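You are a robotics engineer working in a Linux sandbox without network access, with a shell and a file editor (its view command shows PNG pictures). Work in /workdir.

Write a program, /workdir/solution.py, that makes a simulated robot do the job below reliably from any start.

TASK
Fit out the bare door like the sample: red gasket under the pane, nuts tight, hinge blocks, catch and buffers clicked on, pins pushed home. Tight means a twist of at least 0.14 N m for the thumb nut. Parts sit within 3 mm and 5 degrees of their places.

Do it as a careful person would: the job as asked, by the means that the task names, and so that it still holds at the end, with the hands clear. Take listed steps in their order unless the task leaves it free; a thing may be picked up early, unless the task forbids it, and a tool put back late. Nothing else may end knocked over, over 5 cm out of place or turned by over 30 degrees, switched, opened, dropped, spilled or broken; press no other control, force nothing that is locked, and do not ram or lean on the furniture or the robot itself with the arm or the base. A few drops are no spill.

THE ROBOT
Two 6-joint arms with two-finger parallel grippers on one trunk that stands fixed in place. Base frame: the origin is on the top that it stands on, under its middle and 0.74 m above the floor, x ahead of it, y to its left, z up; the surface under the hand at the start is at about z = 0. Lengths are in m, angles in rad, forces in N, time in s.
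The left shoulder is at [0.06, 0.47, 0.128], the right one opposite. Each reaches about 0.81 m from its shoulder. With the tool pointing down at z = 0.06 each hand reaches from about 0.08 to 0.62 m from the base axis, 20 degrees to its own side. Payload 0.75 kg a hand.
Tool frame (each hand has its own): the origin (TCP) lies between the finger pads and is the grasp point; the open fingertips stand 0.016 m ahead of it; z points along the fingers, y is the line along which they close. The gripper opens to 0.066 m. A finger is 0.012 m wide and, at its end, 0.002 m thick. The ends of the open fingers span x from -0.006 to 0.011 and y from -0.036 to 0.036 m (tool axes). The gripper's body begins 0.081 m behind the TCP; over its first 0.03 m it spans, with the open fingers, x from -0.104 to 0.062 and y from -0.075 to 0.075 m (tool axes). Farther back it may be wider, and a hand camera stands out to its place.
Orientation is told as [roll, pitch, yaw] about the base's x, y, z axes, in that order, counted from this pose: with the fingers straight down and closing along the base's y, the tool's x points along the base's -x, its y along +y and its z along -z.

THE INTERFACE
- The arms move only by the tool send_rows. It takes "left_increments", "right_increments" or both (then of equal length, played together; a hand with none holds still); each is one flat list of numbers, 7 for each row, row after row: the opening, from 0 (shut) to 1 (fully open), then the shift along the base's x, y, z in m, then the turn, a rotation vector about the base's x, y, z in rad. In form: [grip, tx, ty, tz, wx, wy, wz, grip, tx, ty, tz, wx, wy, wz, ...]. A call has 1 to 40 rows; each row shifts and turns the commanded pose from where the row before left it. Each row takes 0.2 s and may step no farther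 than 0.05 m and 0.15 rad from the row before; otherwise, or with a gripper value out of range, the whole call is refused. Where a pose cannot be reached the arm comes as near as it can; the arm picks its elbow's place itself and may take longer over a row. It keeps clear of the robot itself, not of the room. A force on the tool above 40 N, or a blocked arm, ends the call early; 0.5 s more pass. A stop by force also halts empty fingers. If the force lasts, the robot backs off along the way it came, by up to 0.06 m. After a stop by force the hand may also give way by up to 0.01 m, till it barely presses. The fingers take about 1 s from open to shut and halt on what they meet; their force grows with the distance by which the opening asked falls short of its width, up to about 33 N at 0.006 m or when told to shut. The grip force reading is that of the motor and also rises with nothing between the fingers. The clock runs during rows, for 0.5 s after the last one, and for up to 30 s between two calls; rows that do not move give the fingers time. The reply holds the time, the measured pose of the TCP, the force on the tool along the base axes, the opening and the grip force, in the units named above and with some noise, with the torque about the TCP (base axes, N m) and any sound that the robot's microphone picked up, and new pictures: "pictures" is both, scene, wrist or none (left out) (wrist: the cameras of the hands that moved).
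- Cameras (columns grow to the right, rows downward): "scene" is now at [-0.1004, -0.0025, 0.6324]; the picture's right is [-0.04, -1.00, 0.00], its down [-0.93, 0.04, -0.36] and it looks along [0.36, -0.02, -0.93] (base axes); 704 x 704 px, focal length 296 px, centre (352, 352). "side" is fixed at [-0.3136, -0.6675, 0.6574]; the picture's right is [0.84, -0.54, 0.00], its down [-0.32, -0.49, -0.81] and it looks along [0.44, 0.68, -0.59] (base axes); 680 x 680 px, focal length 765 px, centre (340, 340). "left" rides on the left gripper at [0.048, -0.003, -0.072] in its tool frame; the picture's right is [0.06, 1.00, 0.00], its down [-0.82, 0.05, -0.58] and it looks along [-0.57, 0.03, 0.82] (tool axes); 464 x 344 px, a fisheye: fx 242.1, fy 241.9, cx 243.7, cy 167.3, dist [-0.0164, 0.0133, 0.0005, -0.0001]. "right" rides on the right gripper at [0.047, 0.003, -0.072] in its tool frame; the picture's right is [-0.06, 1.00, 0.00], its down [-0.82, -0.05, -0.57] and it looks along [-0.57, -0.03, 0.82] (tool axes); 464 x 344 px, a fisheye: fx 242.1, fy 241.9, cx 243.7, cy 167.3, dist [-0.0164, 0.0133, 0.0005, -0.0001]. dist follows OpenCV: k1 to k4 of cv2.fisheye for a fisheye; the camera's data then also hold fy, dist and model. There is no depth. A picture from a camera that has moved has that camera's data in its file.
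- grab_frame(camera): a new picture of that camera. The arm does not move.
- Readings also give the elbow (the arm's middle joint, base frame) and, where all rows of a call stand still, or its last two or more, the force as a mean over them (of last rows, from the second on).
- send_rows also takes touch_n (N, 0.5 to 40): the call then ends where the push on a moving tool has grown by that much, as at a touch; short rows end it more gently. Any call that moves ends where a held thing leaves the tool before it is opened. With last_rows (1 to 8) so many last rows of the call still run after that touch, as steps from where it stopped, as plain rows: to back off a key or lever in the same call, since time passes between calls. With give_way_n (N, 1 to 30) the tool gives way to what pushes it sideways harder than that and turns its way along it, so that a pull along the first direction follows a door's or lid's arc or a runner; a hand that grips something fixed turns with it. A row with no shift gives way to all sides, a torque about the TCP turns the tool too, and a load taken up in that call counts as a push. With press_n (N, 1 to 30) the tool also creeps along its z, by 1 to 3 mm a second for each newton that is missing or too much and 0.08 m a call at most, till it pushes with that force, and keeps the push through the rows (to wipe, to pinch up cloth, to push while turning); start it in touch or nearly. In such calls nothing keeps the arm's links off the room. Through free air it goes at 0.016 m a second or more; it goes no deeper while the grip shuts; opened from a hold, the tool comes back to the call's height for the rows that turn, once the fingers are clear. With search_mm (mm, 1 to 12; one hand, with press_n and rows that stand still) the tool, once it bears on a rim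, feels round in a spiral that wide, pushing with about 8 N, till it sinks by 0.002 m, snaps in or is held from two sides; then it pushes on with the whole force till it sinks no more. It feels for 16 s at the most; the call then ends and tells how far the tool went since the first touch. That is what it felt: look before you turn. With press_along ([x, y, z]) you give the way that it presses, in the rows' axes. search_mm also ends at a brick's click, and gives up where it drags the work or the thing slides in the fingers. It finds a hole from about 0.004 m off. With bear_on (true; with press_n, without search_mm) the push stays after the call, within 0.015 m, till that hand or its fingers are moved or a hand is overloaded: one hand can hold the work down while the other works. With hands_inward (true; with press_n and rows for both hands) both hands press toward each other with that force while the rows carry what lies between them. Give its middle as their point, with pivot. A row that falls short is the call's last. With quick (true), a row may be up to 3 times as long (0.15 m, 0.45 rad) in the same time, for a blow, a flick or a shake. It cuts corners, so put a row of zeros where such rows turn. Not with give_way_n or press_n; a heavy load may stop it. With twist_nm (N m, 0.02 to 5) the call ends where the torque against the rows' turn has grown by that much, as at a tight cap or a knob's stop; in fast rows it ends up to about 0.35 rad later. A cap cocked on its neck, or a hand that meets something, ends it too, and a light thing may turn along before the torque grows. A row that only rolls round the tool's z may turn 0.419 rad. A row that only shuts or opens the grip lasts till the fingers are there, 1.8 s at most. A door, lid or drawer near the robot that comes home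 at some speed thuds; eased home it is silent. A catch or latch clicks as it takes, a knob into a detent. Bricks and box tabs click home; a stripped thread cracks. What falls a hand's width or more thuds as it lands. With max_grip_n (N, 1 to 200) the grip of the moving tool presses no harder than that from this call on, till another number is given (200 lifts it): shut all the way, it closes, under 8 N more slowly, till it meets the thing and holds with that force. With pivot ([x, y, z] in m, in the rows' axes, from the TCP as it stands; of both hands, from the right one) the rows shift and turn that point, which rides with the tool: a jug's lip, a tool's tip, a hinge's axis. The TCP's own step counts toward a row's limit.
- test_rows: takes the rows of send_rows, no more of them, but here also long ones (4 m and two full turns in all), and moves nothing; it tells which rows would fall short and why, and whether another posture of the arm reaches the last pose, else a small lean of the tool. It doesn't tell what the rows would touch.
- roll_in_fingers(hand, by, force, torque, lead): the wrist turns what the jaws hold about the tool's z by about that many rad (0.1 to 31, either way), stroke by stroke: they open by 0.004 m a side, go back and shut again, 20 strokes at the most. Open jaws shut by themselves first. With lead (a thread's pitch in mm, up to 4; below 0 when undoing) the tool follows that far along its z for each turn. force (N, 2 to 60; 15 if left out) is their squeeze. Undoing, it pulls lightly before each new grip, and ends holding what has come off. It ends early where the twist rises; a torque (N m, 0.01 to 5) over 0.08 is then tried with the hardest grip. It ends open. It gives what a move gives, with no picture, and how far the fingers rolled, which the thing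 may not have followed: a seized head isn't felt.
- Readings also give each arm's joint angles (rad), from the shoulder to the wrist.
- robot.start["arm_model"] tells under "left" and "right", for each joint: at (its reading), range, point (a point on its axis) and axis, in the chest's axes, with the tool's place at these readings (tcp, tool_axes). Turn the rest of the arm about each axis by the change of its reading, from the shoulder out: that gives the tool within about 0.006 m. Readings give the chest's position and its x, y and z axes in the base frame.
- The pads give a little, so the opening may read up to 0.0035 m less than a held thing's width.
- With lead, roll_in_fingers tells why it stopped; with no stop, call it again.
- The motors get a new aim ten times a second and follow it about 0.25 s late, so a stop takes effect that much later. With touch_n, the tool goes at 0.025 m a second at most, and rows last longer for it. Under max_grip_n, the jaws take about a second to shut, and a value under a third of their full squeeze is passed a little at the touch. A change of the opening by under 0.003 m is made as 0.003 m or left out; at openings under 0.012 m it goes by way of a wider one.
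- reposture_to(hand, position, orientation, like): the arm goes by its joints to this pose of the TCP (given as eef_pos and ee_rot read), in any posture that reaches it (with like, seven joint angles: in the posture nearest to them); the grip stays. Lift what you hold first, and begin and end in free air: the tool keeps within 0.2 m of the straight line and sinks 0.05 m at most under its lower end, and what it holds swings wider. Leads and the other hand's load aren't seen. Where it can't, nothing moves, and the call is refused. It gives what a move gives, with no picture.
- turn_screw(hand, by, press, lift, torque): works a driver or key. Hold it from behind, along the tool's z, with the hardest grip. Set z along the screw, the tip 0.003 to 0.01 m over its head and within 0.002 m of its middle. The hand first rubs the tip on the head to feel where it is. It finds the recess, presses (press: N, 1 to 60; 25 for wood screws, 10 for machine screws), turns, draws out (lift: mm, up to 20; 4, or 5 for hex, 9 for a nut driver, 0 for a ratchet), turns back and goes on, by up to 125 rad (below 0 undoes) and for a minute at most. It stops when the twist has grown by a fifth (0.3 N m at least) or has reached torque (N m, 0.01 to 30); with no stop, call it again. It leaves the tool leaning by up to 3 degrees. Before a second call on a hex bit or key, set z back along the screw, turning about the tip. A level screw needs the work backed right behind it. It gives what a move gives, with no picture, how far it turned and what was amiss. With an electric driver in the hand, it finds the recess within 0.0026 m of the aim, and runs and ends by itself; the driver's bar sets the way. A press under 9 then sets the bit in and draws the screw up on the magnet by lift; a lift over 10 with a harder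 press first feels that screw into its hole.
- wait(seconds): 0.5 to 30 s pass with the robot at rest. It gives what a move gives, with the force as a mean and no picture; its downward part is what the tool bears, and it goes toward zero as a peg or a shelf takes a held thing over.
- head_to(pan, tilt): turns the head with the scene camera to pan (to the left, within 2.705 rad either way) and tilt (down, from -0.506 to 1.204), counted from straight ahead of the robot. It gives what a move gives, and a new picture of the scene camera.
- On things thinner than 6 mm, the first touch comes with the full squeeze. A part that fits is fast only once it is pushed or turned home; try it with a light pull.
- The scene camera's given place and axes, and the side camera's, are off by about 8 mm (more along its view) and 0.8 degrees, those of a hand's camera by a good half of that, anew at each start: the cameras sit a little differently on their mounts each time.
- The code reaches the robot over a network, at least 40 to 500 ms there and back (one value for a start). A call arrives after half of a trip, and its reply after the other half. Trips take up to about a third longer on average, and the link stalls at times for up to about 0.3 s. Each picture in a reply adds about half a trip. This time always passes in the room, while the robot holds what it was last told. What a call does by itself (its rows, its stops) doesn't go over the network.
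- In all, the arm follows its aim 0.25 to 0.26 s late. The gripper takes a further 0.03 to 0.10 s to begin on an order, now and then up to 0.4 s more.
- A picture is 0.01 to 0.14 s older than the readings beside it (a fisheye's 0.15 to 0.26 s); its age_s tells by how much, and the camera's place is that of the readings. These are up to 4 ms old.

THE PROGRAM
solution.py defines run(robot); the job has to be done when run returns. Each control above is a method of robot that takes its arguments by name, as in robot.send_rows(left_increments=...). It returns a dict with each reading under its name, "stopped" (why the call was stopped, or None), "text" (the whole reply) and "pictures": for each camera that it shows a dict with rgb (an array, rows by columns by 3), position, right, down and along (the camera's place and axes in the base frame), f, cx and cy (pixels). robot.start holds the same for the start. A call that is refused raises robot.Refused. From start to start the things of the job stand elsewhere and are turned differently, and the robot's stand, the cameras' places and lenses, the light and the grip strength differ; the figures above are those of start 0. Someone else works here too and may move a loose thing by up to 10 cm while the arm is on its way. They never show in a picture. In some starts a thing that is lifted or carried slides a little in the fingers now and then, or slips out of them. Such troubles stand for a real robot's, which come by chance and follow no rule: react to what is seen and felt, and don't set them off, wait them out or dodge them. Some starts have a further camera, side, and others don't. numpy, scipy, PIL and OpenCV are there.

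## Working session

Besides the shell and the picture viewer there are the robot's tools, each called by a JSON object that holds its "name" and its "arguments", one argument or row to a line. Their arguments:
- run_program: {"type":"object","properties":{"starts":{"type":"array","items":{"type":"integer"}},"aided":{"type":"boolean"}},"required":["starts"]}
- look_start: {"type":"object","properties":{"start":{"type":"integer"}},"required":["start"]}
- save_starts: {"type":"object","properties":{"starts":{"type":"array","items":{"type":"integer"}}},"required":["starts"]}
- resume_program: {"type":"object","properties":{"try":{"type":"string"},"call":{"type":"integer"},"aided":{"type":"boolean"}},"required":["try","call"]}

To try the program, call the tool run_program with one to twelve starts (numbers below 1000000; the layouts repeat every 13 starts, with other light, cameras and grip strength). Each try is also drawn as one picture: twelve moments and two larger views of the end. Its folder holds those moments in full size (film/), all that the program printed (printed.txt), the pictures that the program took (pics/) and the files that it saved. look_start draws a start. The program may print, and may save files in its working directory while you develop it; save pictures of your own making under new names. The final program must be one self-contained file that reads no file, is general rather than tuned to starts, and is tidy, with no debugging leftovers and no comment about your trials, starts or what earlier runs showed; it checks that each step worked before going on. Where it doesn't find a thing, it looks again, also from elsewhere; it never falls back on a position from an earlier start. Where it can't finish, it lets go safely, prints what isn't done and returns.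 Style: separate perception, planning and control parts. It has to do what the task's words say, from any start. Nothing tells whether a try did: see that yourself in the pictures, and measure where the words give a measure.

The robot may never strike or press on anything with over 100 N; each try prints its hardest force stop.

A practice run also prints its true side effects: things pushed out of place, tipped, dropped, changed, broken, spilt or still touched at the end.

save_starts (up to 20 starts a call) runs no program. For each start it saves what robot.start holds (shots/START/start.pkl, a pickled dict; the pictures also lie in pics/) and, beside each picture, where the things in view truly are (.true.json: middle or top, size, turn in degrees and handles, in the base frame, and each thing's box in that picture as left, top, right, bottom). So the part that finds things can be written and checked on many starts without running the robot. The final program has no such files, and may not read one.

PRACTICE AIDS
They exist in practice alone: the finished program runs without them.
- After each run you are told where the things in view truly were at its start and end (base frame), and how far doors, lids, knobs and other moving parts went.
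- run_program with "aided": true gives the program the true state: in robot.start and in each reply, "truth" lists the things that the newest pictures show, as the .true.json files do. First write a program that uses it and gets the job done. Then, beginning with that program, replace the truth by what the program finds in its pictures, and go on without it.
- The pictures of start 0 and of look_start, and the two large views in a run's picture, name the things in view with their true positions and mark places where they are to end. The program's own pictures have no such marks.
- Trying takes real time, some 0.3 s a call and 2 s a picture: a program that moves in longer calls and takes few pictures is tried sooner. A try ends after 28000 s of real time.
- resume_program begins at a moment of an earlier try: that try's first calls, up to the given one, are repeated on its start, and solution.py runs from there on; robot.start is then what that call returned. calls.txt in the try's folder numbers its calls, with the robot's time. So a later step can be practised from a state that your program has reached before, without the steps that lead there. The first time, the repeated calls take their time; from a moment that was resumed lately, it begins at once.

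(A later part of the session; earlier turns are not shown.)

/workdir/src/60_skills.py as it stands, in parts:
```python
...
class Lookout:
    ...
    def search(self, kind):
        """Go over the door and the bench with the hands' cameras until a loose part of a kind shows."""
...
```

```bash
cd /workdir && grep -n "felt\|SEATED turns\|nut height" runs/028_start118/notes.txt runs/026_start105/notes.txt | cut -c1-220; grep -h "regripped" runs/028_start1*/notes.txt runs/026_start1*/notes.txt | grep -o "w [0-9.]*" | sort | uniq -c
```

```text
runs/028_start118/notes.txt:181:[230 411s]    felt [ 9 10 17 20  6 19 13  8 13 -2  8 12  2  7 10  6  9] twist 0.157 drag 0.100 w 17.7
runs/028_start118/notes.txt:188:[256 441s]    felt [  7  12  10   4   3   5   2   6   1   3   0   8   7   8   5   4   6] twist 0.097 drag 0.100 w 18.8
runs/028_start118/notes.txt:194:[268 455s]    felt [ 44  50] twist 0.313 drag 0.100 w 23.5
runs/028_start118/notes.txt:196:[272 460s]   nut height sur 1 share 0.85 1/7 0/1 6/6 8/8 8/8 10/10 8/8 [ 0.1  0.2 -0.1 -0.6  0.2  0.0]
runs/028_start118/notes.txt:197:[272 460s]   SEATED turns 6.30 twists [ 156.7   96.7  313.3]
runs/028_start118/notes.txt:239:[339 574s]    felt [ 10   5  14  14  12  11  10  11   8   6  12   8  11   5   4   4   5] twist 0.128 drag 0.065 w 18.8
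runs/028_start118/notes.txt:245:[351 590s]    felt [ 34  34] twist 0.223 drag 0.065 w 20.9
runs/028_start118/notes.txt:247:[355 595s]   nut height sur 0 share 0.88 9/9 5/5 6/8 10/10 4/8 8/8 [-0.1 -0.1  0.4  0.3 -0.4 -0.0]
runs/028_start118/notes.txt:248:[355 595s]   SEATED turns 3.57 twists [ 128.3  223.3]
runs/028_start118/notes.txt:333:[461 793s]    felt [ 1  1 -3  2  2 15 -8] twist 0.063 drag 0.080 w 11.6
runs/028_start118/notes.txt:338:[465 798s]   nut height sur 1 share 1.00 5/5 8/8 8/8 8/8 8/8 7/7 [-0.1  0.1 -2.0 -0.4 -0.6  0.0]
runs/028_start118/notes.txt:345:[491 829s]    felt [13 15 12 12 -1  8 11  7 11 20 15 17 12 17 12 14 10] twist 0.173 drag 0.080 w 19.1
runs/028_start118/notes.txt:352:[517 857s]    felt [ 15  12  13   9  10   5   0   8   7  14  11  16  17   8  15  16   6] twist 0.147 drag 0.080 w 19.1
runs/028_start118/notes.txt:357:[540 882s]    felt [ 15  16  12   7   2   4   1   7   6  11  15  13  21  17  17  12  12] twist 0.183 drag 0.080 w 19.1
runs/028_start118/notes.txt:359:[544 887s]   nut height sur 1 share 0.46 0/6 2/6 8/8 7/8 1/10 3/8 [ 0.0  0.0 -0.8 -0.1  0.0 -0.0]
runs/028_start118/notes.txt:361:[545 888s]   nut height sur 1 share 0.34 0/9 1/2 7/7 6/8 0/10 1/8 [ 0.0 -0.0 -1.0  0.1  0.1 -0.0]
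runs/028_start118/notes.txt:362:[545 888s]   SEATED turns 6.57 twists [ 173.3  146.7  183.3]
runs/028_start118/notes.txt:433:[709 1107s]    felt [ 13  13  14  13  10  14  16   2   9   8  10  12  12  13  16  20  28] twist 0.213 drag 0.070 w 17.7
runs/028_start118/notes.txt:435:[713 1112s]   nut height sur 1 share 0.47 2/2 1/1 5/9 0/8 0/10 6/8 7/7 [-0.1  0.0 -2.2 -0.2 -0.2  0.0]
runs/028_start118/notes.txt:437:[714 1113s]   nut height sur 1 share 0.42 1/1 5/9 0/8 0/8 5/10 7/7 [-0.0  0.1 -2.3 -0.3  0.0  0.0]
runs/028_start118/notes.txt:438:[714 1113s]   SEATED turns 6.16 twists [ 213.3]
runs/026_start105/notes.txt:193:[245 426s]    felt [ 16  10  13  14  18  18  16  18  16  10  12  12  12   6  14  18  24] twist 0.185 drag 0.075 w 18.6
runs/026_start105/notes.txt:198:[255 439s]    felt [ 62] twist 0.208 drag 0.075 w 22.4
runs/026_start105/notes.txt:200:[259 444s]   nut height sur 1 share 0.60 0/9 5/5 7/7 10/10 1/8 5/8 [ 0.0  0.1 -0.1 -0.5  0.3  0.0]
runs/026_start105/notes.txt:201:[259 444s]   SEATED turns 7.23 twists [ 185.0  208.3]
runs/026_start105/notes.txt:247:[336 576s]    felt [ 11  16  16  16  15  11  16  13  15  19  10  11  10  11   9   9   9] twist 0.160 drag 0.080 w 18.6
runs/026_start105/notes.txt:252:[362 605s]    felt [ 5 -1  1  1  1  0  2  3  3  0  0  2  2 -2 -2 -1  0] twist 0.027 drag 0.080 w 18.9
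runs/026_start105/notes.txt:257:[385 628s]    felt [ 0  5  0 -1  1 -1  0 -1  0  1  3  6  3  0  5 -1 -1] twist 0.040 drag 0.080 w 18.6
runs/026_start105/notes.txt:263:[394 638s]    felt [ 49  52] twist 0.337 drag 0.080 w 20.8
runs/026_start105/notes.txt:265:[398 643s]   nut height sur 1 share 0.79 9/9 1/1 4/4 8/9 7/8 0/8 8/8 [-0.0 -0.1 -0.7  0.2 -0.2 -0.0]
runs/026_start105/notes.txt:266:[398 643s]   SEATED turns 4.75 twists [ 160.0  336.7]
runs/026_start105/notes.txt:335:[512 832s]    felt [ 11  13  14  15  19  21  21] twist 0.203 drag 0.090 w 18.6
runs/026_start105/notes.txt:337:[516 837s]   nut height sur 1 share 0.96 5/7 6/6 8/8 8/8 10/10 8/8 [ 0.0  0.1 -0.5 -0.3  0.2 -0.0]
runs/026_start105/notes.txt:338:[516 837s]   SEATED turns 6.07 twists [ 203.3]
runs/026_start105/notes.txt:410:[675 1040s]    felt [ 13   8  14  15  10  19  19  25] twist 0.210 drag 0.100 w 18.6
runs/026_start105/notes.txt:412:[679 1045s]   nut height sur 1 share 0.55 8/8 2/7 0/8 0/8 8/8 8/8 [-0.0  0.0 -1.0 -0.0 -0.1  0.0]
runs/026_start105/notes.txt:413:[679 1045s]   SEATED turns 6.08 twists [ 210.0]
      1 w 17.7
      7 w 18.2
      5 w 18.3
     28 w 18.4
     86 w 18.5
    135 w 18.6
    122 w 18.7
     59 w 18.8
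    161 w 18.9
     21 w 19.0
      4 w 19.1
      1 w 19.2
      1 w 20.2
      1 w 20.3
      1 w 22.1
      1 w 22.3
```

```bash
cd /workdir && awk '/PLACE .* thumb nut/{c++} c>=1' runs/028_start118/notes.txt | grep -v "door ok\|centre\|dip\|descend" | head -120 | cut -c1-200
```

```text
[151 252s] PLACE right thumb nut at (36, 31) mm on the door
[153 258s]   held | sur 0 share 0.43 [-0.1 -0.1 -0.1  0.4 -0.4  0.0] | sur 0 share 0.48 [ 0.8 -0.0 -1.7  0.1 -0.1  0.0] w 18.6
[154 260s]   held | sur 0 share 1.00 [-0.0  0.0 -0.0 -0.0 -0.3  0.0] | sur 0 share 1.00 [ 0.9 -0.1 -1.6  0.3 -0.1  0.0] w 18.6
[156 260s]   stroke -2.85 2.85
[158 265s]   axis error [-2.6 -0.2 -0.2] sway [   -0.9    -0.6     6.2    -5.1    -0.6 -2570.6]
[159 266s]   held | sur 0 share 0.52 [-0.0  0.1 -0.0 -0.7 -0.2  0.0] | sur 1 share 0.55 [ 1.5  0.1 -2.4 -0.4 -0.0 -0.0] w 18.6
[162 270s]   enter [ 0.0  0.0] at [-1.7  0.7  7.4] tilt [-6.3  6.0  2.2] F [-2.2 -5.6  5.0]
[163 270s]    rests [-0.8  0.7 10.8] lean [ 7.7  8.2] roll -2.83 F [-2.7 -5.5  6.7] Tz 0.030 w 18.6
[164 279s]    turned [-0.9  0.0  9.3] lean [ 12.6   2.3] roll 2.85 F [-1.4 -0.1  8.0] Tz 0.100 w 18.6
[171 290s]    regripped [ 2.5 -0.1  5.8] lean [-4.1 -8.6] roll -2.85 F [-2.6 -5.3  0.9] Tz -0.040 w 18.6
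[172 298s]    turned [ 4.9  1.8  5.2] lean [ -7.8 -22.3] roll 2.84 F [-2.2 -6.7  5.6] Tz 0.100 w 18.6
[179 308s]    regripped [ 0.6 -0.0  5.6] lean [-10.2  -6.9] roll -2.84 F [-0.3 -2.3  1.6] Tz 0.070 w 18.6
[180 315s]    turned [ 0.7  0.5  5.3] lean [-8.5 -8.0] roll 2.85 F [-1.1 -4.6  0.5] Tz 0.120 w 18.6
[186 324s]    regripped [-0.3  0.3  5.9] lean [-7.9 -6.2] roll -2.85 F [-2.1 -5.5  1.3] Tz 0.040 w 18.8
[187 335s]    turned [-0.2  0.1  5.1] lean [-3.5 -7.0] roll 2.85 F [-0.9 -4.8 -0.1] Tz 0.060 w 18.6
[195 346s]    regripped [-0.6  0.2  6.4] lean [-5.9 -5.6] roll -2.85 F [-2.3 -5.0  2.0] Tz -0.040 w 18.8
[196 355s]    turned [-0.5 -0.0  5.4] lean [-3.4 -4.2] roll 2.84 F [-1.7 -5.8 -0.1] Tz 0.050 w 18.8
[203 366s]    regripped [ 2.1 -0.9  6.5] lean [-10.7 -17.6] roll -2.85 F [-2.6 -7.1  0.1] Tz -0.060 w 19.1
[204 374s]    turned [ 2.8  0.5  5.8] lean [ -8.3 -21.3] roll 2.84 F [ 0.6 -3.1  3.4] Tz 0.110 w 18.8
[212 386s]    regripped [-0.8  0.4  5.2] lean [-8.3 -6.1] roll -2.85 F [-0.5 -2.4  2.9] Tz -0.100 w 18.3
[213 393s]   > send_rows STOP:stopped in row 22 (right hand): the torque grew by the amount asked; the commanded pose is now the measured one stopped in row 22 (right hand): the torque grew by the amo
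[213 393s]    stopped [ 0.4 -0.6  4.6] lean [-6.4 -8.8] roll 1.19 F [ 0.0  2.3  0.9] Tz -0.210 w 18.6
[230 411s]    felt [ 9 10 17 20  6 19 13  8 13 -2  8 12  2  7 10  6  9] twist 0.157 drag 0.100 w 17.7
[239 423s]    regripped [ 2.8 -0.4  4.5] lean [ -0.3 -25.3] roll -2.84 F [-2.2 -3.5  0.1] Tz 0.100 w 18.6
[256 441s]    felt [  7  12  10   4   3   5   2   6   1   3   0   8   7   8   5   4   6] twist 0.097 drag 0.100 w 18.8
[266 453s]    regripped [ 4.0 -0.7  2.5] lean [ 6.0 -4.8] roll -2.84 F [-0.1 -3.7  2.8] Tz 0.400 w 22.3
[268 455s]    felt [ 44  50] twist 0.313 drag 0.100 w 23.5
[272 460s]   nut height sur 1 share 0.85 1/7 0/1 6/6 8/8 8/8 10/10 8/8 [ 0.1  0.2 -0.1 -0.6  0.2  0.0]
[272 460s]   SEATED turns 6.30 twists [ 156.7   96.7  313.3]
[272 460s] TAKE right thumb nut [  40.0 -207.0    0.0]
[274 464s]   locate thumb nut mat sur 0 share 1.00 9/9 1/1 1/1 9/9 6/6 10/10 8/8 8/8 [-0.0  0.1  0.0  0.0  0.0  0.0]
[275 464s]   grasp turn 210 lean 0.0 at 0 0 crowd 0.00 1
[276 466s]   locate thumb nut mat sur 0 share 1.00 8/8 5/5 8/8 8/8 10/10 6/6 [ 0.2  0.3  0.0  0.0  0.0  0.0]
[279 470s]   pinch w 18.6
[279 470s]   gripped w 18.6 miss [ 0.7 -0.3  0.4 -5.6 -2.4 -8.3] F [ 0.7 -1.0  3.7]
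[280 472s]   held | sur 0 share 1.00 [-0.1  0.3 -0.3 -0.1 -0.1 -0.0] | sur 0 share 1.00 [ 0.7  0.3 -1.4 -0.1 -0.0 -0.0] w 18.6
[281 472s] PLACE right thumb nut at (36, -31) mm on the door
[283 478s]   held | sur 0 share 0.29 [-0.0 -0.0 -0.0  0.2 -0.1  0.0] | NONE  w 18.6
[284 479s]   held | sur 0 share 0.48 [-0.1 -0.0 -0.1  0.1 -0.3 -0.0] | sur 0 share 0.50 [ 0.6 -0.0 -1.3  0.2 -0.1 -0.0] w 18.6
[286 479s]   stroke -2.85 2.85
[288 484s]   axis error [-0.4  4.2  0.0] sway [   -0.9     7.0    -6.9     0.6    13.4 -2567.6]
[289 485s]   held | sur 0 share 0.77 [-0.1  0.0 -0.1 -0.2 -0.3 -0.0] | sur 0 share 0.77 [ 0.2  0.0 -0.7 -0.1 -0.0 -0.0] w 18.6
[294 491s]   enter [ 0.0  0.0] at [ 0.1  0.2  8.0] tilt [ 9.7 -0.8  3.6] F [-0.4 -6.5 -0.4]
[296 493s]    rests [-0.3 -0.3  8.9] lean [-2.0 -8.1] roll -2.84 F [-0.7 -5.6  4.9] Tz -0.050 w 18.6
[297 502s]    turned [-0.3  0.0  7.9] lean [ -4.0 -13.8] roll 2.84 F [ 0.0 -0.5  5.3] Tz 0.060 w 18.6
[303 511s]    regripped [-0.8  0.0  5.1] lean [ -8.3 -10.4] roll -2.85 F [ 0.0  1.1  4.5] Tz -0.040 w 18.6
[304 518s]    turned [-0.8 -0.2  4.5] lean [ -8.1 -14.6] roll 2.84 F [-0.1 -0.5  1.6] Tz 0.030 w 18.6
[311 529s]    regripped [ 0.1 -0.1  8.4] lean [ -4.2 -12.3] roll -2.84 F [ 0.0  1.0  3.8] Tz 0.080 w 18.8
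[312 535s]    turned [ 0.1  0.1  7.7] lean [ -6.5 -14.6] roll 2.84 F [-0.6 -0.9  1.2] Tz 0.070 w 18.8
[321 547s]    regripped [-0.5 -0.6  4.3] lean [ -5.0 -15.0] roll -2.84 F [-0.3 -2.5 -0.4] Tz 0.020 w 18.8
[322 557s]   > send_rows STOP:stopped in row 25 (right hand): the torque grew by the amount asked; the commanded pose is now the measured one stopped in row 25 (right hand): the torque grew by the amo
[322 557s]    stopped [-0.5 -0.5  3.9] lean [ -2.0 -16.5] roll 1.81 F [ 0.6  2.2  0.7] Tz -0.150 w 18.8
[339 574s]    felt [ 10   5  14  14  12  11  10  11   8   6  12   8  11   5   4   4   5] twist 0.128 drag 0.065 w 18.8
[349 588s]    regripped [ 3.9 -1.3  3.4] lean [ 2.8  5.1] roll -2.85 F [-1.6 -3.5  1.4] Tz 0.180 w 20.3
[351 590s]    felt [ 34  34] twist 0.223 drag 0.065 w 20.9
[355 595s]   nut height sur 0 share 0.88 9/9 5/5 6/8 10/10 4/8 8/8 [-0.1 -0.1  0.4  0.3 -0.4 -0.0]
[355 595s]   SEATED turns 3.57 twists [ 128.3  223.3]
[355 595s] TAKE right thumb nut [  46.0 -165.0    0.0]
[357 599s]   locate thumb nut mat sur 0 share 1.00 7/7 3/3 9/9 8/8 8/8 8/8 9/9 [-0.1  0.0  0.0  0.0  0.0  0.0]
[358 599s]   grasp turn 240 lean 0.0 at 0 0 crowd 0.00 1
[359 601s]   locate thumb nut mat sur 0 share 1.00 2/2 9/9 8/8 10/10 8/8 9/9 [ 0.7  0.7  0.0  0.0  0.0 -0.0]
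[362 605s]   pinch w 18.6
[362 605s]   gripped w 18.6 miss [ 2.2 -0.6 -0.4 -1.2 -4.1  3.1] F [-3.5 -3.4  7.3]
[363 607s]   held | sur 0 share 1.00 [ 0.5  0.3  0.1 -0.1 -0.0 -0.0] | sur 0 share 1.00 [ 1.2  0.2 -0.9 -0.1 -0.0 -0.0] w 18.6
[363 607s] PLACE right thumb nut at (20, 0) mm on the door
[365 612s]   held | sur 0 share 0.57 [-0.0 -0.0 -0.0  0.1 -0.1 -0.0] | sur 0 share 0.52 [-0.2 -0.0  0.2  0.1 -0.0 -0.0] w 18.6
[366 613s]   held | sur 0 share 1.00 [ 0.0 -0.0  0.0  0.3 -0.0  0.0] | sur 0 share 1.00 [ 0.2 -0.0 -0.2  0.3 -0.1  0.0] w 18.6
[367 614s]   lower [  0.4   0.1  18.9] F [ 0.4  1.4  0.9]
[368 616s]   lower [  2.5   0.6  12.2] F [-0.8 -1.8  1.5]
[369 617s]   lower [ 0.4  0.9  3.4] F [-0.2 -2.8  1.1]
[370 618s]   lower [-0.4 -1.0 -0.3] F [-0.6  1.9  7.4]
[373 628s] TAKE left thumb nut [ 188.8   54.1   12.0]
[375 634s]   locate thumb nut green sur 0 share 0.94 8/8 7/9 2/3 3/3 9/9 8/8 8/8 [-0.4 -0.0  0.0  0.0  0.0 -0.0]
[376 634s]   grasp turn 30 lean 0.0 at 0 0 crowd 0.07 1
[377 638s]   locate thumb nut green sur 0 share 1.00 8/8 6/6 7/7 8/8 8/8 8/8 [ 0.8 -0.3  0.0  0.0  0.0 -0.0]
[379 640s] TROUBLE the fingers do not get round the thumb nut
[380 642s] TAKE left thumb nut [ 189.2   53.8   12.0]
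[382 644s]   locate thumb nut green sur 0 share 1.00 8/8 8/8 8/8 8/8 8/8 8/8 [ 0.2  0.3  0.0  0.0  0.0  0.0]
[383 644s]   grasp turn 0 lean 0.0 at 0 0 crowd 0.00 1
[384 646s]   locate thumb nut green sur 0 share 1.00 9/9 2/2 1/1 9/9 8/8 8/8 8/8 [-0.5 -0.6  0.0  0.0  0.0  0.0]
[387 650s]   pinch w 18.6
[387 650s]   gripped w 18.6 miss [ 0.2 -0.7  1.0 -8.0 -2.8  1.9] F [-0.2  0.8  4.7]
[388 652s]   held | sur 0 share 0.81 [-0.0  0.1 -0.1 -0.1 -0.0 -0.0] | sur 0 share 0.81 [ 0.4  0.1 -0.7 -0.1 -0.0 -0.0] w 18.6
[389 652s] PLACE left thumb nut at (-36, 31) mm on the door
[391 654s]   held | sur 0 share 1.00 [ 0.1  0.0  0.0 -0.1  0.2  0.0] | sur 0 share 1.00 [ 0.1  0.0  0.2 -0.1  0.1  0.0] w 18.6
[392 656s]   held | sur 0 share 1.05 [ 0.0 -0.1 -0.0  0.3 -0.1 -0.0] | sur 0 share 1.05 [ 1.5 -0.0 -2.0  0.1 -0.1 -0.0] w 18.6
[394 656s]   stroke -2.85 2.85
[396 661s]   axis error [ 0.9  3.3  0.0] sway [  -3.9    2.5    0.1    6.0   -5.0 2594.6]
[397 662s]   held | NONE  | NONE  w 18.6
[400 666s]   enter [ 0.0  0.0] at [-0.1  0.4  4.7] tilt [-12.4  -3.7   1.5] F [ 0.8 -0.8  4.2]
[401 666s]    rests [-0.0 -0.4  7.8] lean [-4.3 18.1] roll -2.86 F [ 1.0  0.3  3.9] Tz -0.010 w 18.6
[402 675s]    turned [-0.1 -0.4  7.0] lean [-0.2 20.5] roll 2.83 F [ 0.9  0.9  3.1] Tz 0.080 w 18.6
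[410 686s]    regripped [-0.2 -0.0  6.4] lean [  7.0  23.8] roll -2.84 F [ 1.8 -2.7 -0.5] Tz 0.070 w 18.6
[411 693s]    turned [-0.1 -0.4  6.5] lean [  7.1  22.9] roll 2.84 F [ 0.2 -0.3  0.7] Tz 0.060 w 18.6
[418 703s]    regripped [ 0.3  0.0  5.4] lean [  6.0  19.8] roll -2.84 F [ 0.3 -0.4  1.4] Tz 0.040 w 18.8
[419 710s]    turned [ 0.1  0.0  4.7] lean [  4.4  23.2] roll 2.84 F [-0.5  2.3  0.6] Tz 0.070 w 18.6
[426 720s]    regripped [ 0.9  0.8  6.8] lean [  6.4  16.4] roll -2.84 F [ 2.2 -2.2 -0.2] Tz 0.100 w 18.8
[427 726s]    turned [-0.1  0.6  6.9] lean [  4.0  17.3] roll 2.84 F [ 0.4 -1.4  0.4] Tz 0.110 w 18.6
[435 738s]    regripped [ 0.1  0.1  7.7] lean [  0.8  21.6] roll -2.83 F [ 1.2 -1.6  0.1] Tz 0.050 w 18.8
[436 744s]    turned [-0.2 -0.6  7.8] lean [-0.6 22.3] roll 2.85 F [ 1.2 -0.8  0.2] Tz 0.090 w 18.6
[442 753s]    regripped [-0.9 -0.7  3.9] lean [-5.2 34.0] roll -2.85 F [-1.9  4.7  1.3] Tz -0.010 w 18.8
[443 764s]    turned [-1.0 -1.4  3.5] lean [-8.9 39.3] roll 2.84 F [ 0.8  0.7  1.5] Tz 0.080 w 18.6
[453 778s]    regripped [ 0.2  0.1  4.6] lean [ 1.6 -0.8] roll -2.83 F [-0.7 -2.8  1.0] Tz 0.090 w 18.8
[454 786s]   > send_rows STOP:stopped in row 26 (left hand): the torque grew by the amount asked; the commanded pose is now the measured one stopped in row 26 (left hand): the torque grew by the amoun
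[454 786s]    stopped [-4.0  6.3  4.0] lean [11.6 -3.9] roll 2.00 F [ 0.2  2.0  0.0] Tz -0.270 w 14.8
[461 793s]    felt [ 1  1 -3  2  2 15 -8] twist 0.063 drag 0.080 w 11.6
[463 795s]   > send_rows STOP:stopped in row 3 (left hand): the held thing left the tool; the commanded pose is now the measured one stopped in row 3 (left hand): the held thing left the tool; the com
[463 795s] TROUBLE the left hand was stopped: stopped in row 3 (left hand): the held thing left the tool; the commanded pose is now the measured one
[464 796s]    rests [-5.7  6.9 62.3] lean [ 1.5  4.1] roll 2.27 F [ 0.7  0.4 -3.1] Tz -0.030 w 0.0
[465 798s]   nut height sur 1 share 1.00 5/5 8/8 8/8 8/8 8/8 7/7 [-0.1  0.1 -2.0 -0.4 -0.6  0.0]
[474 812s]    regripped [-3.8 -2.0  3.2] lean [ 9.2  3.1] roll -2.87 F [ 0.9  1.1  0.6] Tz 0.040 w 19.1
[491 829s]    felt [13 15 12 12 -1  8 11  7 11 20 15 17 12 17 12 14 10] twist 0.173 drag 0.080 w 19.1
[500 840s]    regripped [-2.1 -0.4  2.1] lean [10.7 -1.1] roll -2.85 F [ 0.8  1.4  2.5] Tz 0.000 w 18.8
[517 857s]    felt [ 15  12  13   9  10   5   0   8   7  14  11  16  17   8  15  16   6] twist 0.147 drag 0.080 w 19.1
[523 865s]    regripped [-3.7 -1.3  2.5] lean [ 8.0  4.7] roll -2.84 F [-0.9  4.2  0.8] Tz 0.070 w 18.8
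[540 882s]    felt [ 15  16  12   7   2   4   1   7   6  11  15  13  21  17  17  12  12] twist 0.183 drag 0.080 w 19.1
[544 887s]   nut height sur 1 share 0.46 0/6 2/6 8/8 7/8 1/10 3/8 [ 0.0  0.0 -0.8 -0.1  0.0 -0.0]
[545 888s]   nut height sur 1 share 0.34 0/9 1/2 7/7 6/8 0/10 1/8 [ 0.0 -0.0 -1.0  0.1  0.1 -0.0]
[545 888s]   SEATED turns 6.57 twists [ 173.3  146.7  183.3]
[546 893s] TAKE right thumb nut [ 48.3 -78.3   0.0]
```

```bash
cd /workdir && cat > /tmp/early.py <<'EOF'
import re,glob,sys
import numpy as np
for f in sorted(glob.glob('runs/02[68]_start1*/notes.txt')):
    tot=0; first=None; cur=0; out=[]
    for l in open(f):
        m=re.search(r'stroke (\S+) (\S+)',l)
        if m: first=float(m.group(1)); tot=0; cur=0; out=[]; continue
        m=re.search(r'\]\s+(turned|stopped|regripped|rests) \[(.*?)\].* roll (\S+) .* w (\S+)',l)
        if m:
            if m.group(1) in('regripped',): tot+=cur; cur=0
            else: cur=float(m.group(3))-first
            z=float(m.group(2).split()[-1])
            continue
        m=re.search(r'felt \[(.*?)\] twist (\S+) .* w (\S+)',l)
        if m:
            cur+=0.04*len(m.group(1).split())
            out.append('%.2f:%s(z%.1f w%s)'%((tot+cur)/2/np.pi,m.group(2),z,m.group(3)))
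        if 'SEATED turns' in l:
            if any(float(o.split(':')[0])<5.95 for o in out) : print(f[5:17],' '.join(out))
EOF
./py /tmp/early.py
```

```text
026_start101 5.20:0.000(z7.5 w18.8) 6.09:0.210(z6.3 w18.6)
026_start105 4.53:0.160(z4.9 w18.6) 4.63:0.027(z6.1 w18.9) 4.74:0.040(z5.9 w18.6) 4.76:0.337(z3.7 w20.8)
028_start118 3.57:0.128(z3.9 w18.8) 3.58:0.223(z3.4 w20.9)
028_start121 5.80:0.000(z10.6 w0.0) 5.91:0.000(z7.5 w18.5) 6.20:0.210(z4.1 w18.5)
```

```bash
cd /workdir && grep -n "TROUBLE" runs/028_start114/notes.txt | head -3; awk '/PLACE .* thumb nut/{c++} c>=1' runs/028_start114/notes.txt | grep -v "centre\|descend" | awk '/TROUBLE/{t++} {print} t>=2{exit}' | tail -48 | cut -c1-220
```

```text
145:[156 263s] TROUBLE the fingers miss it
151:[160 268s] TROUBLE it is not on its stud
154:[164 272s] TROUBLE the thumb nut is not where it was seen
[132 226s] PLACE right thumb nut at (36, 31) mm on the door
[134 232s]   door ok sur 1 share 0.99 32/33 69/69 60/60 [-0.3 -1.0  0.1 -0.1 -1.0  0.4]
[134 232s]   held | sur 1 share 1.00 [ 0.0  0.2 -0.0 -1.1  0.0  0.0] | sur 1 share 1.04 [ 1.8  0.1 -2.4 -0.6 -0.0 -0.0] w 18.7
[135 233s]   door ok sur 0 share 1.00 33/33 63/63 53/53 [-0.1 -0.2  0.2  0.4 -0.2  0.7]
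[135 233s]   held | sur 0 share 1.00 [ 0.0  0.0 -0.0 -0.1 -0.1 -0.0] | sur 0 share 1.05 [ 0.9 -0.0 -1.1  0.1 -0.1 -0.0] w 18.7
[137 233s]   stroke -2.85 2.85
[139 237s]   axis error [-3.4 -2.4  0.3] sway [   -0.7     0.3     3.1    -6.1    -7.6 -2599.5]
[140 238s]   door ok sur 0 share 0.99 27/27 43/44 57/57 [-0.1  0.0 -0.0  0.0  1.4 -1.2]
[140 238s]   held | NONE  | NONE  w 18.7
[143 242s]     dip 6.7: 0.75 [ 0.1  2.5  1.3] F [-1.5 -4.9 -0.4]
[144 243s]     dip 6.7: 0.03 [-0.3  2.3  1.1] F [-1.2 -4.2  5.8]
[144 243s]   enter [ 0.0  0.0] at [-1.7 -1.5  9.6] tilt [ 2.1  3.3  1.0] F [-1.2 -4.2  5.8]
[145 244s]   door ok sur 12 share 0.99 26/26 44/44 55/56 [ 1.7  0.2 -0.9  1.2 -5.3 -2.5]
[145 244s]   held | NONE  | NONE  w 18.7
[147 246s]     dip 6.8: 0.82 [ 0.0 -0.2  0.4] F [ 0.9  0.4  6.8]
[148 247s]     dip 6.8: 0.20 [ 0.6  1.0 -0.9] F [-1.3 -4.5  8.4]
[148 247s]   enter [ 0.0  0.0] at [-1.2 -0.1  7.6] tilt [-5.5 -4.8 -0.2] F [-1.3 -4.5  8.4]
[149 248s]    rests [-2.3  0.5 10.7] lean [-4.0  8.2] roll -2.86 F [-0.9 -0.5  6.2] Tz 0.110 w 18.7
[150 254s]    turned [ 0.6  7.4  7.9] lean [-1.0 -8.3] roll 2.84 F [ 0.5 -4.0  3.1] Tz 0.100 w 18.7
[154 261s]   door ok sur 2 share 1.00 44/44 36/36 47/47 [-1.3 -0.2  0.2 -0.4  2.3 -1.4]
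[156 263s] TROUBLE the fingers miss it
[158 266s]    rests [-2.4  1.5 73.5] lean [-21.1   0.5] roll -2.84 F [ 0.0  0.4 -3.1] Tz 0.060 w 14.0
[159 267s]   door ok sur 1 share 1.00 45/45 54/54 74/74 [-0.0 -0.9  0.0 -0.7  1.0  3.9]
[159 267s]   nut height NONE 
[160 268s]   door ok sur 0 share 1.00 49/49 52/53 73/72 [ 0.1  0.1  0.1 -0.0  1.0  0.2]
[160 268s]   nut height NONE 
[160 268s] TROUBLE it is not on its stud
```

```bash
cd /workdir && cat > /tmp/ent.py <<'EOF'
import re,glob,sys
import numpy as np
for f in sorted(glob.glob('runs/02[68]_start1*/notes.txt')):
    on=False; out=[]; dip=None
    for l in open(f):
        if 'stroke' in l and 'STOP' not in l: on=True; out=[]; continue
        if not on: continue
        m=re.search(r'dip (\S+): (\S+)',l)
        if m: dip=m.group(2)
        m=re.search(r'enter \[.*?\] at \[(.*?)\].* F \[(.*?)\]',l)
        if m: out.append('z%s/F%s/s%s'%(m.group(1).split()[-1],m.group(2).split()[-1],dip))
        m=re.search(r'FELT error (\S+)',l)
        if m: out.append('FELT'+m.group(1))
        m=re.search(r'\]\s+(rests|turned) \[(.*?)\].* F \[(.*?)\]',l)
        if m:
            v=[float(x) for x in m.group(2).split()]
            out.append('%s %.1f z%.1f F%s'%(m.group(1)[0],np.hypot(*v[:2]),v[2],m.group(3).split()[-1]))
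            if m.group(1)=='turned': on=False; print(f[14:17],' '.join(out))
EOF
./py /tmp/ent.py | awk '{n=gsub(/\/F/,"/F"); if(n>1) print; else c++} END{print c, "single"}'; ./py /tmp/ent.py | awk '{n=gsub(/\/F/,"/F"); if(n==1) print}' | sort -k2 | cut -c1-70 | awk 'NR%2==0' | column -c 200
```

```text
112 z10.3/F4.1/s0.15 z3.1/F6.3/s0.93 r 0.3 z7.6 F4.9 t 0.4 z6.7 F3.0
113 z10.8/F6.3/s0.03 z4.6/F8.3/s0.93 r 1.5 z7.6 F7.5 t 1.9 z6.9 F5.7
114 z9.6/F5.8/s0.03 z7.6/F8.4/s0.20 r 2.4 z10.7 F6.2 t 7.4 z7.9 F3.1
119 z10.5/F5.6/s0.27 z6.9/F0.7/s1.19 r 1.2 z6.2 F3.7 t 1.1 z5.5 F4.2
119 z11.0/F4.9/s0.00 z3.7/F6.7/s0.87 r 0.8 z6.3 F6.6 t 1.1 z4.8 F4.5
86 singlebash: column: command not found
```

```bash
cd /workdir && ./py /tmp/ent.py | awk '{n=gsub(/\/F/,"/F"); if(n==1) print}' | sort -k2 | cut -c1-70 | paste - - 
```

```text
101 z1.9/F4.6/s0.99 r 0.8 z4.9 F4.1 t 0.7 z4.4 F3.8	123 z2.1/F2.9/s1.03 r 1.6 z4.7 F3.2 t 3.0 z3.8 F4.9
110 z3.2/F3.3/s1.01 r 2.5 z7.1 F4.1 t 3.2 z6.3 F5.0	120 z3.4/F5.6/s0.93 r 0.1 z6.1 F5.6 t 0.1 z4.5 F9.4
102 z3.4/F6.2/s0.93 r 1.1 z5.5 F6.9 t 1.0 z4.8 F5.7	112 z3.5/F4.1/s0.92 r 1.9 z7.5 F2.9 t 1.7 z6.6 F9.8
119 z3.6/F4.5/s1.07 r 0.8 z6.4 F4.6 t 2.0 z5.4 F5.1	100 z3.7/F1.0/s0.94 r 0.2 z5.7 F0.9 t 0.4 z4.6 F6.0
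113 z3.7/F4.6/s0.97 r 0.4 z7.0 F4.5 t 0.2 z6.1 F4.1	106 z3.8/F2.9/s0.84 r 0.5 z6.3 F3.8 t 0.4 z5.2 F1.8
120 z3.8/F3.5/s0.93 r 0.2 z7.2 F4.0 t 0.2 z6.7 F2.6	109 z3.9/F4.5/s0.92 r 0.4 z7.2 F4.9 t 0.7 z6.5 F1.9
105 z4.0/F7.1/s0.79 r 0.4 z9.5 F6.2 t 0.1 z8.6 F4.0	106 z4.0/F7.6/s0.87 r 0.7 z6.5 F8.2 t 0.9 z5.3 F4.7
119 z4.1/F4.8/s0.70 r 1.2 z6.8 F5.6 t 1.4 z6.0 F6.1	100 z4.1/F7.3/s0.64 r 0.8 z7.4 F5.8 t 0.8 z6.4 F6.1
111 z4.2/F6.0/s0.93 r 0.8 z6.5 F5.8 t 0.5 z5.4 F2.9	102 z4.3/F-0.7/s1.54 r 0.9 z4.1 F-1.7 t 1.1 z2.7 F5.7
121 z4.3/F9.1/s0.85 r 2.3 z5.3 F7.7 t 3.4 z4.4 F6.6	107 z4.4/F5.2/s0.63 r 0.6 z7.4 F5.6 t 0.5 z6.4 F0.1
113 z4.4/F6.2/s0.90 r 2.8 z6.3 F5.7 t 5.1 z4.6 F3.7	117 z4.5/F1.9/s1.20 r 0.6 z7.4 F1.8 t 1.1 z6.7 F3.5
115 z4.5/F3.2/s0.96 r 0.7 z8.3 F3.2 t 0.7 z7.5 F3.8	103 z4.5/F3.6/s0.92 r 0.3 z7.1 F4.5 t 0.7 z5.6 F7.0
121 z4.5/F7.5/s0.67 r 0.5 z7.8 F3.1 t 0.6 z6.9 F3.9	114 z4.6/F0.3/s1.01 r 3.2 z5.9 F-0.3 t 7.7 z3.9 F3.3
122 z4.6/F3.4/s1.24 r 0.1 z7.9 F3.5 t 0.3 z6.9 F4.9	122 z4.6/F5.8/s0.93 r 0.6 z7.5 F4.8 t 0.4 z6.8 F3.4
103 z4.7/F3.2/s0.74 r 3.6 z5.8 F2.6 t 3.6 z4.7 F1.3	118 z4.7/F4.2/s1.34 r 0.4 z7.8 F3.9 t 0.4 z7.0 F3.1
111 z4.7/F5.1/s0.65 r 1.9 z7.5 F0.7 t 2.4 z6.6 F1.3	117 z4.7/F6.6/s0.57 r 0.6 z8.1 F4.8 t 0.8 z7.2 F0.3
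103 z4.7/F6.7/s0.56 r 0.9 z6.8 F4.4 t 0.7 z5.3 F3.4	110 z4.8/F0.1/s1.44 r 0.4 z8.5 F0.0 t 1.3 z7.2 F-0.2
111 z4.8/F4.0/s0.91 r 2.3 z8.4 F4.2 t 2.2 z7.3 F5.9	110 z4.8/F5.9/s1.16 r 0.3 z7.4 F5.9 t 0.6 z6.6 F2.9
122 z4.8/F6.5/s0.86 r 0.2 z8.2 F6.6 t 0.5 z6.8 F2.5	120 z4.9/F2.1/s0.95 r 0.1 z7.4 F1.4 t 0.6 z7.0 F0.4
105 z4.9/F3.4/s1.44 r 0.7 z7.9 F2.7 t 0.4 z7.4 F-0.2	110 z4.9/F3.4/s1.47 r 0.6 z8.8 F2.5 t 0.6 z8.5 F1.1
115 z5.0/F2.2/s0.88 r 2.1 z7.6 F2.6 t 2.8 z6.3 F5.7	123 z5.0/F5.8/s1.13 r 0.3 z7.7 F6.9 t 0.6 z6.5 F3.8
104 z5.1/F3.3/s1.00 r 1.3 z8.1 F4.3 t 1.4 z7.1 F2.8	116 z5.1/F5.1/s1.39 r 0.4 z7.8 F5.5 t 0.4 z7.0 F1.4
117 z5.2/F0.5/s1.22 r 0.6 z7.1 F1.1 t 0.3 z6.3 F2.6	104 z5.2/F10.1/s1.10 r 2.3 z8.2 F8.5 t 2.0 z6.6 F6.5
102 z5.2/F5.2/s0.93 r 0.7 z8.7 F4.8 t 0.7 z8.0 F2.4	121 z5.2/F6.8/s0.87 r 0.2 z9.5 F7.5 t 0.7 z8.8 F4.4
117 z5.2/F7.1/s0.70 r 0.7 z8.7 F2.1 t 0.9 z8.0 F0.6	115 z5.4/F2.8/s1.00 r 3.1 z5.9 F1.6 t 4.8 z5.3 F1.4
100 z5.4/F4.8/s0.87 r 1.6 z8.2 F6.0 t 1.1 z7.3 F4.0	112 z5.6/F4.9/s0.70 r 1.0 z8.5 F5.5 t 1.0 z7.7 F8.7
104 z5.6/F5.2/s0.74 r 3.4 z8.5 F5.7 t 3.9 z7.6 F4.1	108 z5.6/F6.7/s0.72 r 1.2 z9.4 F6.4 t 0.8 z8.4 F3.6
115 z5.7/F5.7/s0.50 r 0.5 z8.3 F3.0 t 0.5 z7.4 F6.6	105 z5.7/F6.1/s0.88 r 1.1 z9.4 F4.9 t 1.4 z8.7 F1.0
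121 z5.8/F0.9/s1.37 r 0.4 z8.7 F6.2 t 0.3 z8.0 F1.9	108 z5.8/F4.5/s0.55 r 0.4 z9.1 F-0.2 t 0.2 z8.4 F5.4
102 z5.8/F5.8/s0.47 r 2.5 z9.0 F2.6 t 2.4 z8.5 F1.8	104 z5.8/F6.7/s0.86 r 2.0 z8.1 F7.7 t 1.9 z7.4 F3.1
116 z5.9/F5.0/s0.63 r 1.2 z8.9 F2.9 t 0.8 z8.1 F2.1	103 z5.9/F5.7/s0.44 r 0.9 z8.7 F5.4 t 0.7 z7.7 F3.5
107 z6.1/F0.4/s1.19 r 0.3 z8.8 F1.4 t 0.1 z7.4 F2.4	114 z6.1/F1.1/s1.23 r 2.1 z6.0 F4.0 t 2.3 z5.3 F3.2
107 z6.2/F1.9/s1.16 r 0.3 z6.7 F7.0 t 0.5 z5.8 F3.4	123 z6.2/F2.2/s1.05 r 0.2 z8.4 F1.7 t 0.8 z7.2 F5.7
111 z6.3/F-0.7/s1.25 r 1.3 z6.0 F0.6 t 0.8 z5.0 F3.5	105 z6.3/F2.3/s0.84 r 0.6 z6.6 F6.8 t 0.7 z6.1 F2.6
118 z6.5/F2.3/s1.22 r 1.3 z8.5 F6.3 t 0.7 z7.8 F2.5	106 z6.6/F1.6/s0.74 r 1.9 z7.4 F3.7 t 1.1 z7.2 F1.0
108 z6.6/F6.2/s0.44 r 1.4 z10.6 F4.0 t 1.5 z9.8 F8.2	113 z6.7/F1.2/s0.63 r 2.7 z7.6 F1.8 t 2.4 z5.1 F1.9
107 z6.7/F1.5/s1.23 r 0.4 z8.2 F6.5 t 0.7 z7.3 F3.9	120 z6.8/F0.9/s0.84 r 1.3 z7.8 F4.3 t 1.1 z7.0 F2.1
112 z6.9/F2.5/s1.05 r 0.5 z8.0 F2.1 t 0.4 z7.3 F5.2	106 z7.0/F0.4/s1.14 r 1.5 z7.3 F4.5 t 1.3 z6.4 F2.5
101 z7.1/F11.4/s0.23 r 1.4 z10.5 F7.3 t 1.6 z10.6 F4.3	116 z7.2/F1.0/s0.59 r 0.2 z9.3 F1.8 t 0.2 z8.8 F0.1
118 z7.4/F5.0/s0.99 r 1.1 z10.8 F6.7 t 0.9 z9.3 F8.0	108 z7.9/F1.4/s0.91 r 0.4 z5.2 F3.5 t 0.4 z4.3 F1.6
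118 z8.0/F-0.4/s1.03 r 0.4 z8.9 F4.9 t 0.3 z7.9 F5.3	116 z8.0/F5.6/s0.98 r 0.1 z10.7 F5.3 t 0.1 z9.8 F5.1
122 z8.1/F0.1/s0.88 r 1.2 z7.4 F3.5 t 0.6 z6.2 F2.9	123 z8.2/F1.9/s1.13 r 0.2 z8.6 F5.7 t 0.2 z7.8 F2.3
114 z8.3/F1.3/s1.08 r 0.2 z6.9 F5.3 t 0.0 z6.0 F3.0	100 z8.3/F1.8/s1.27 r 0.7 z9.0 F7.3 t 0.3 z7.8 F4.5
```

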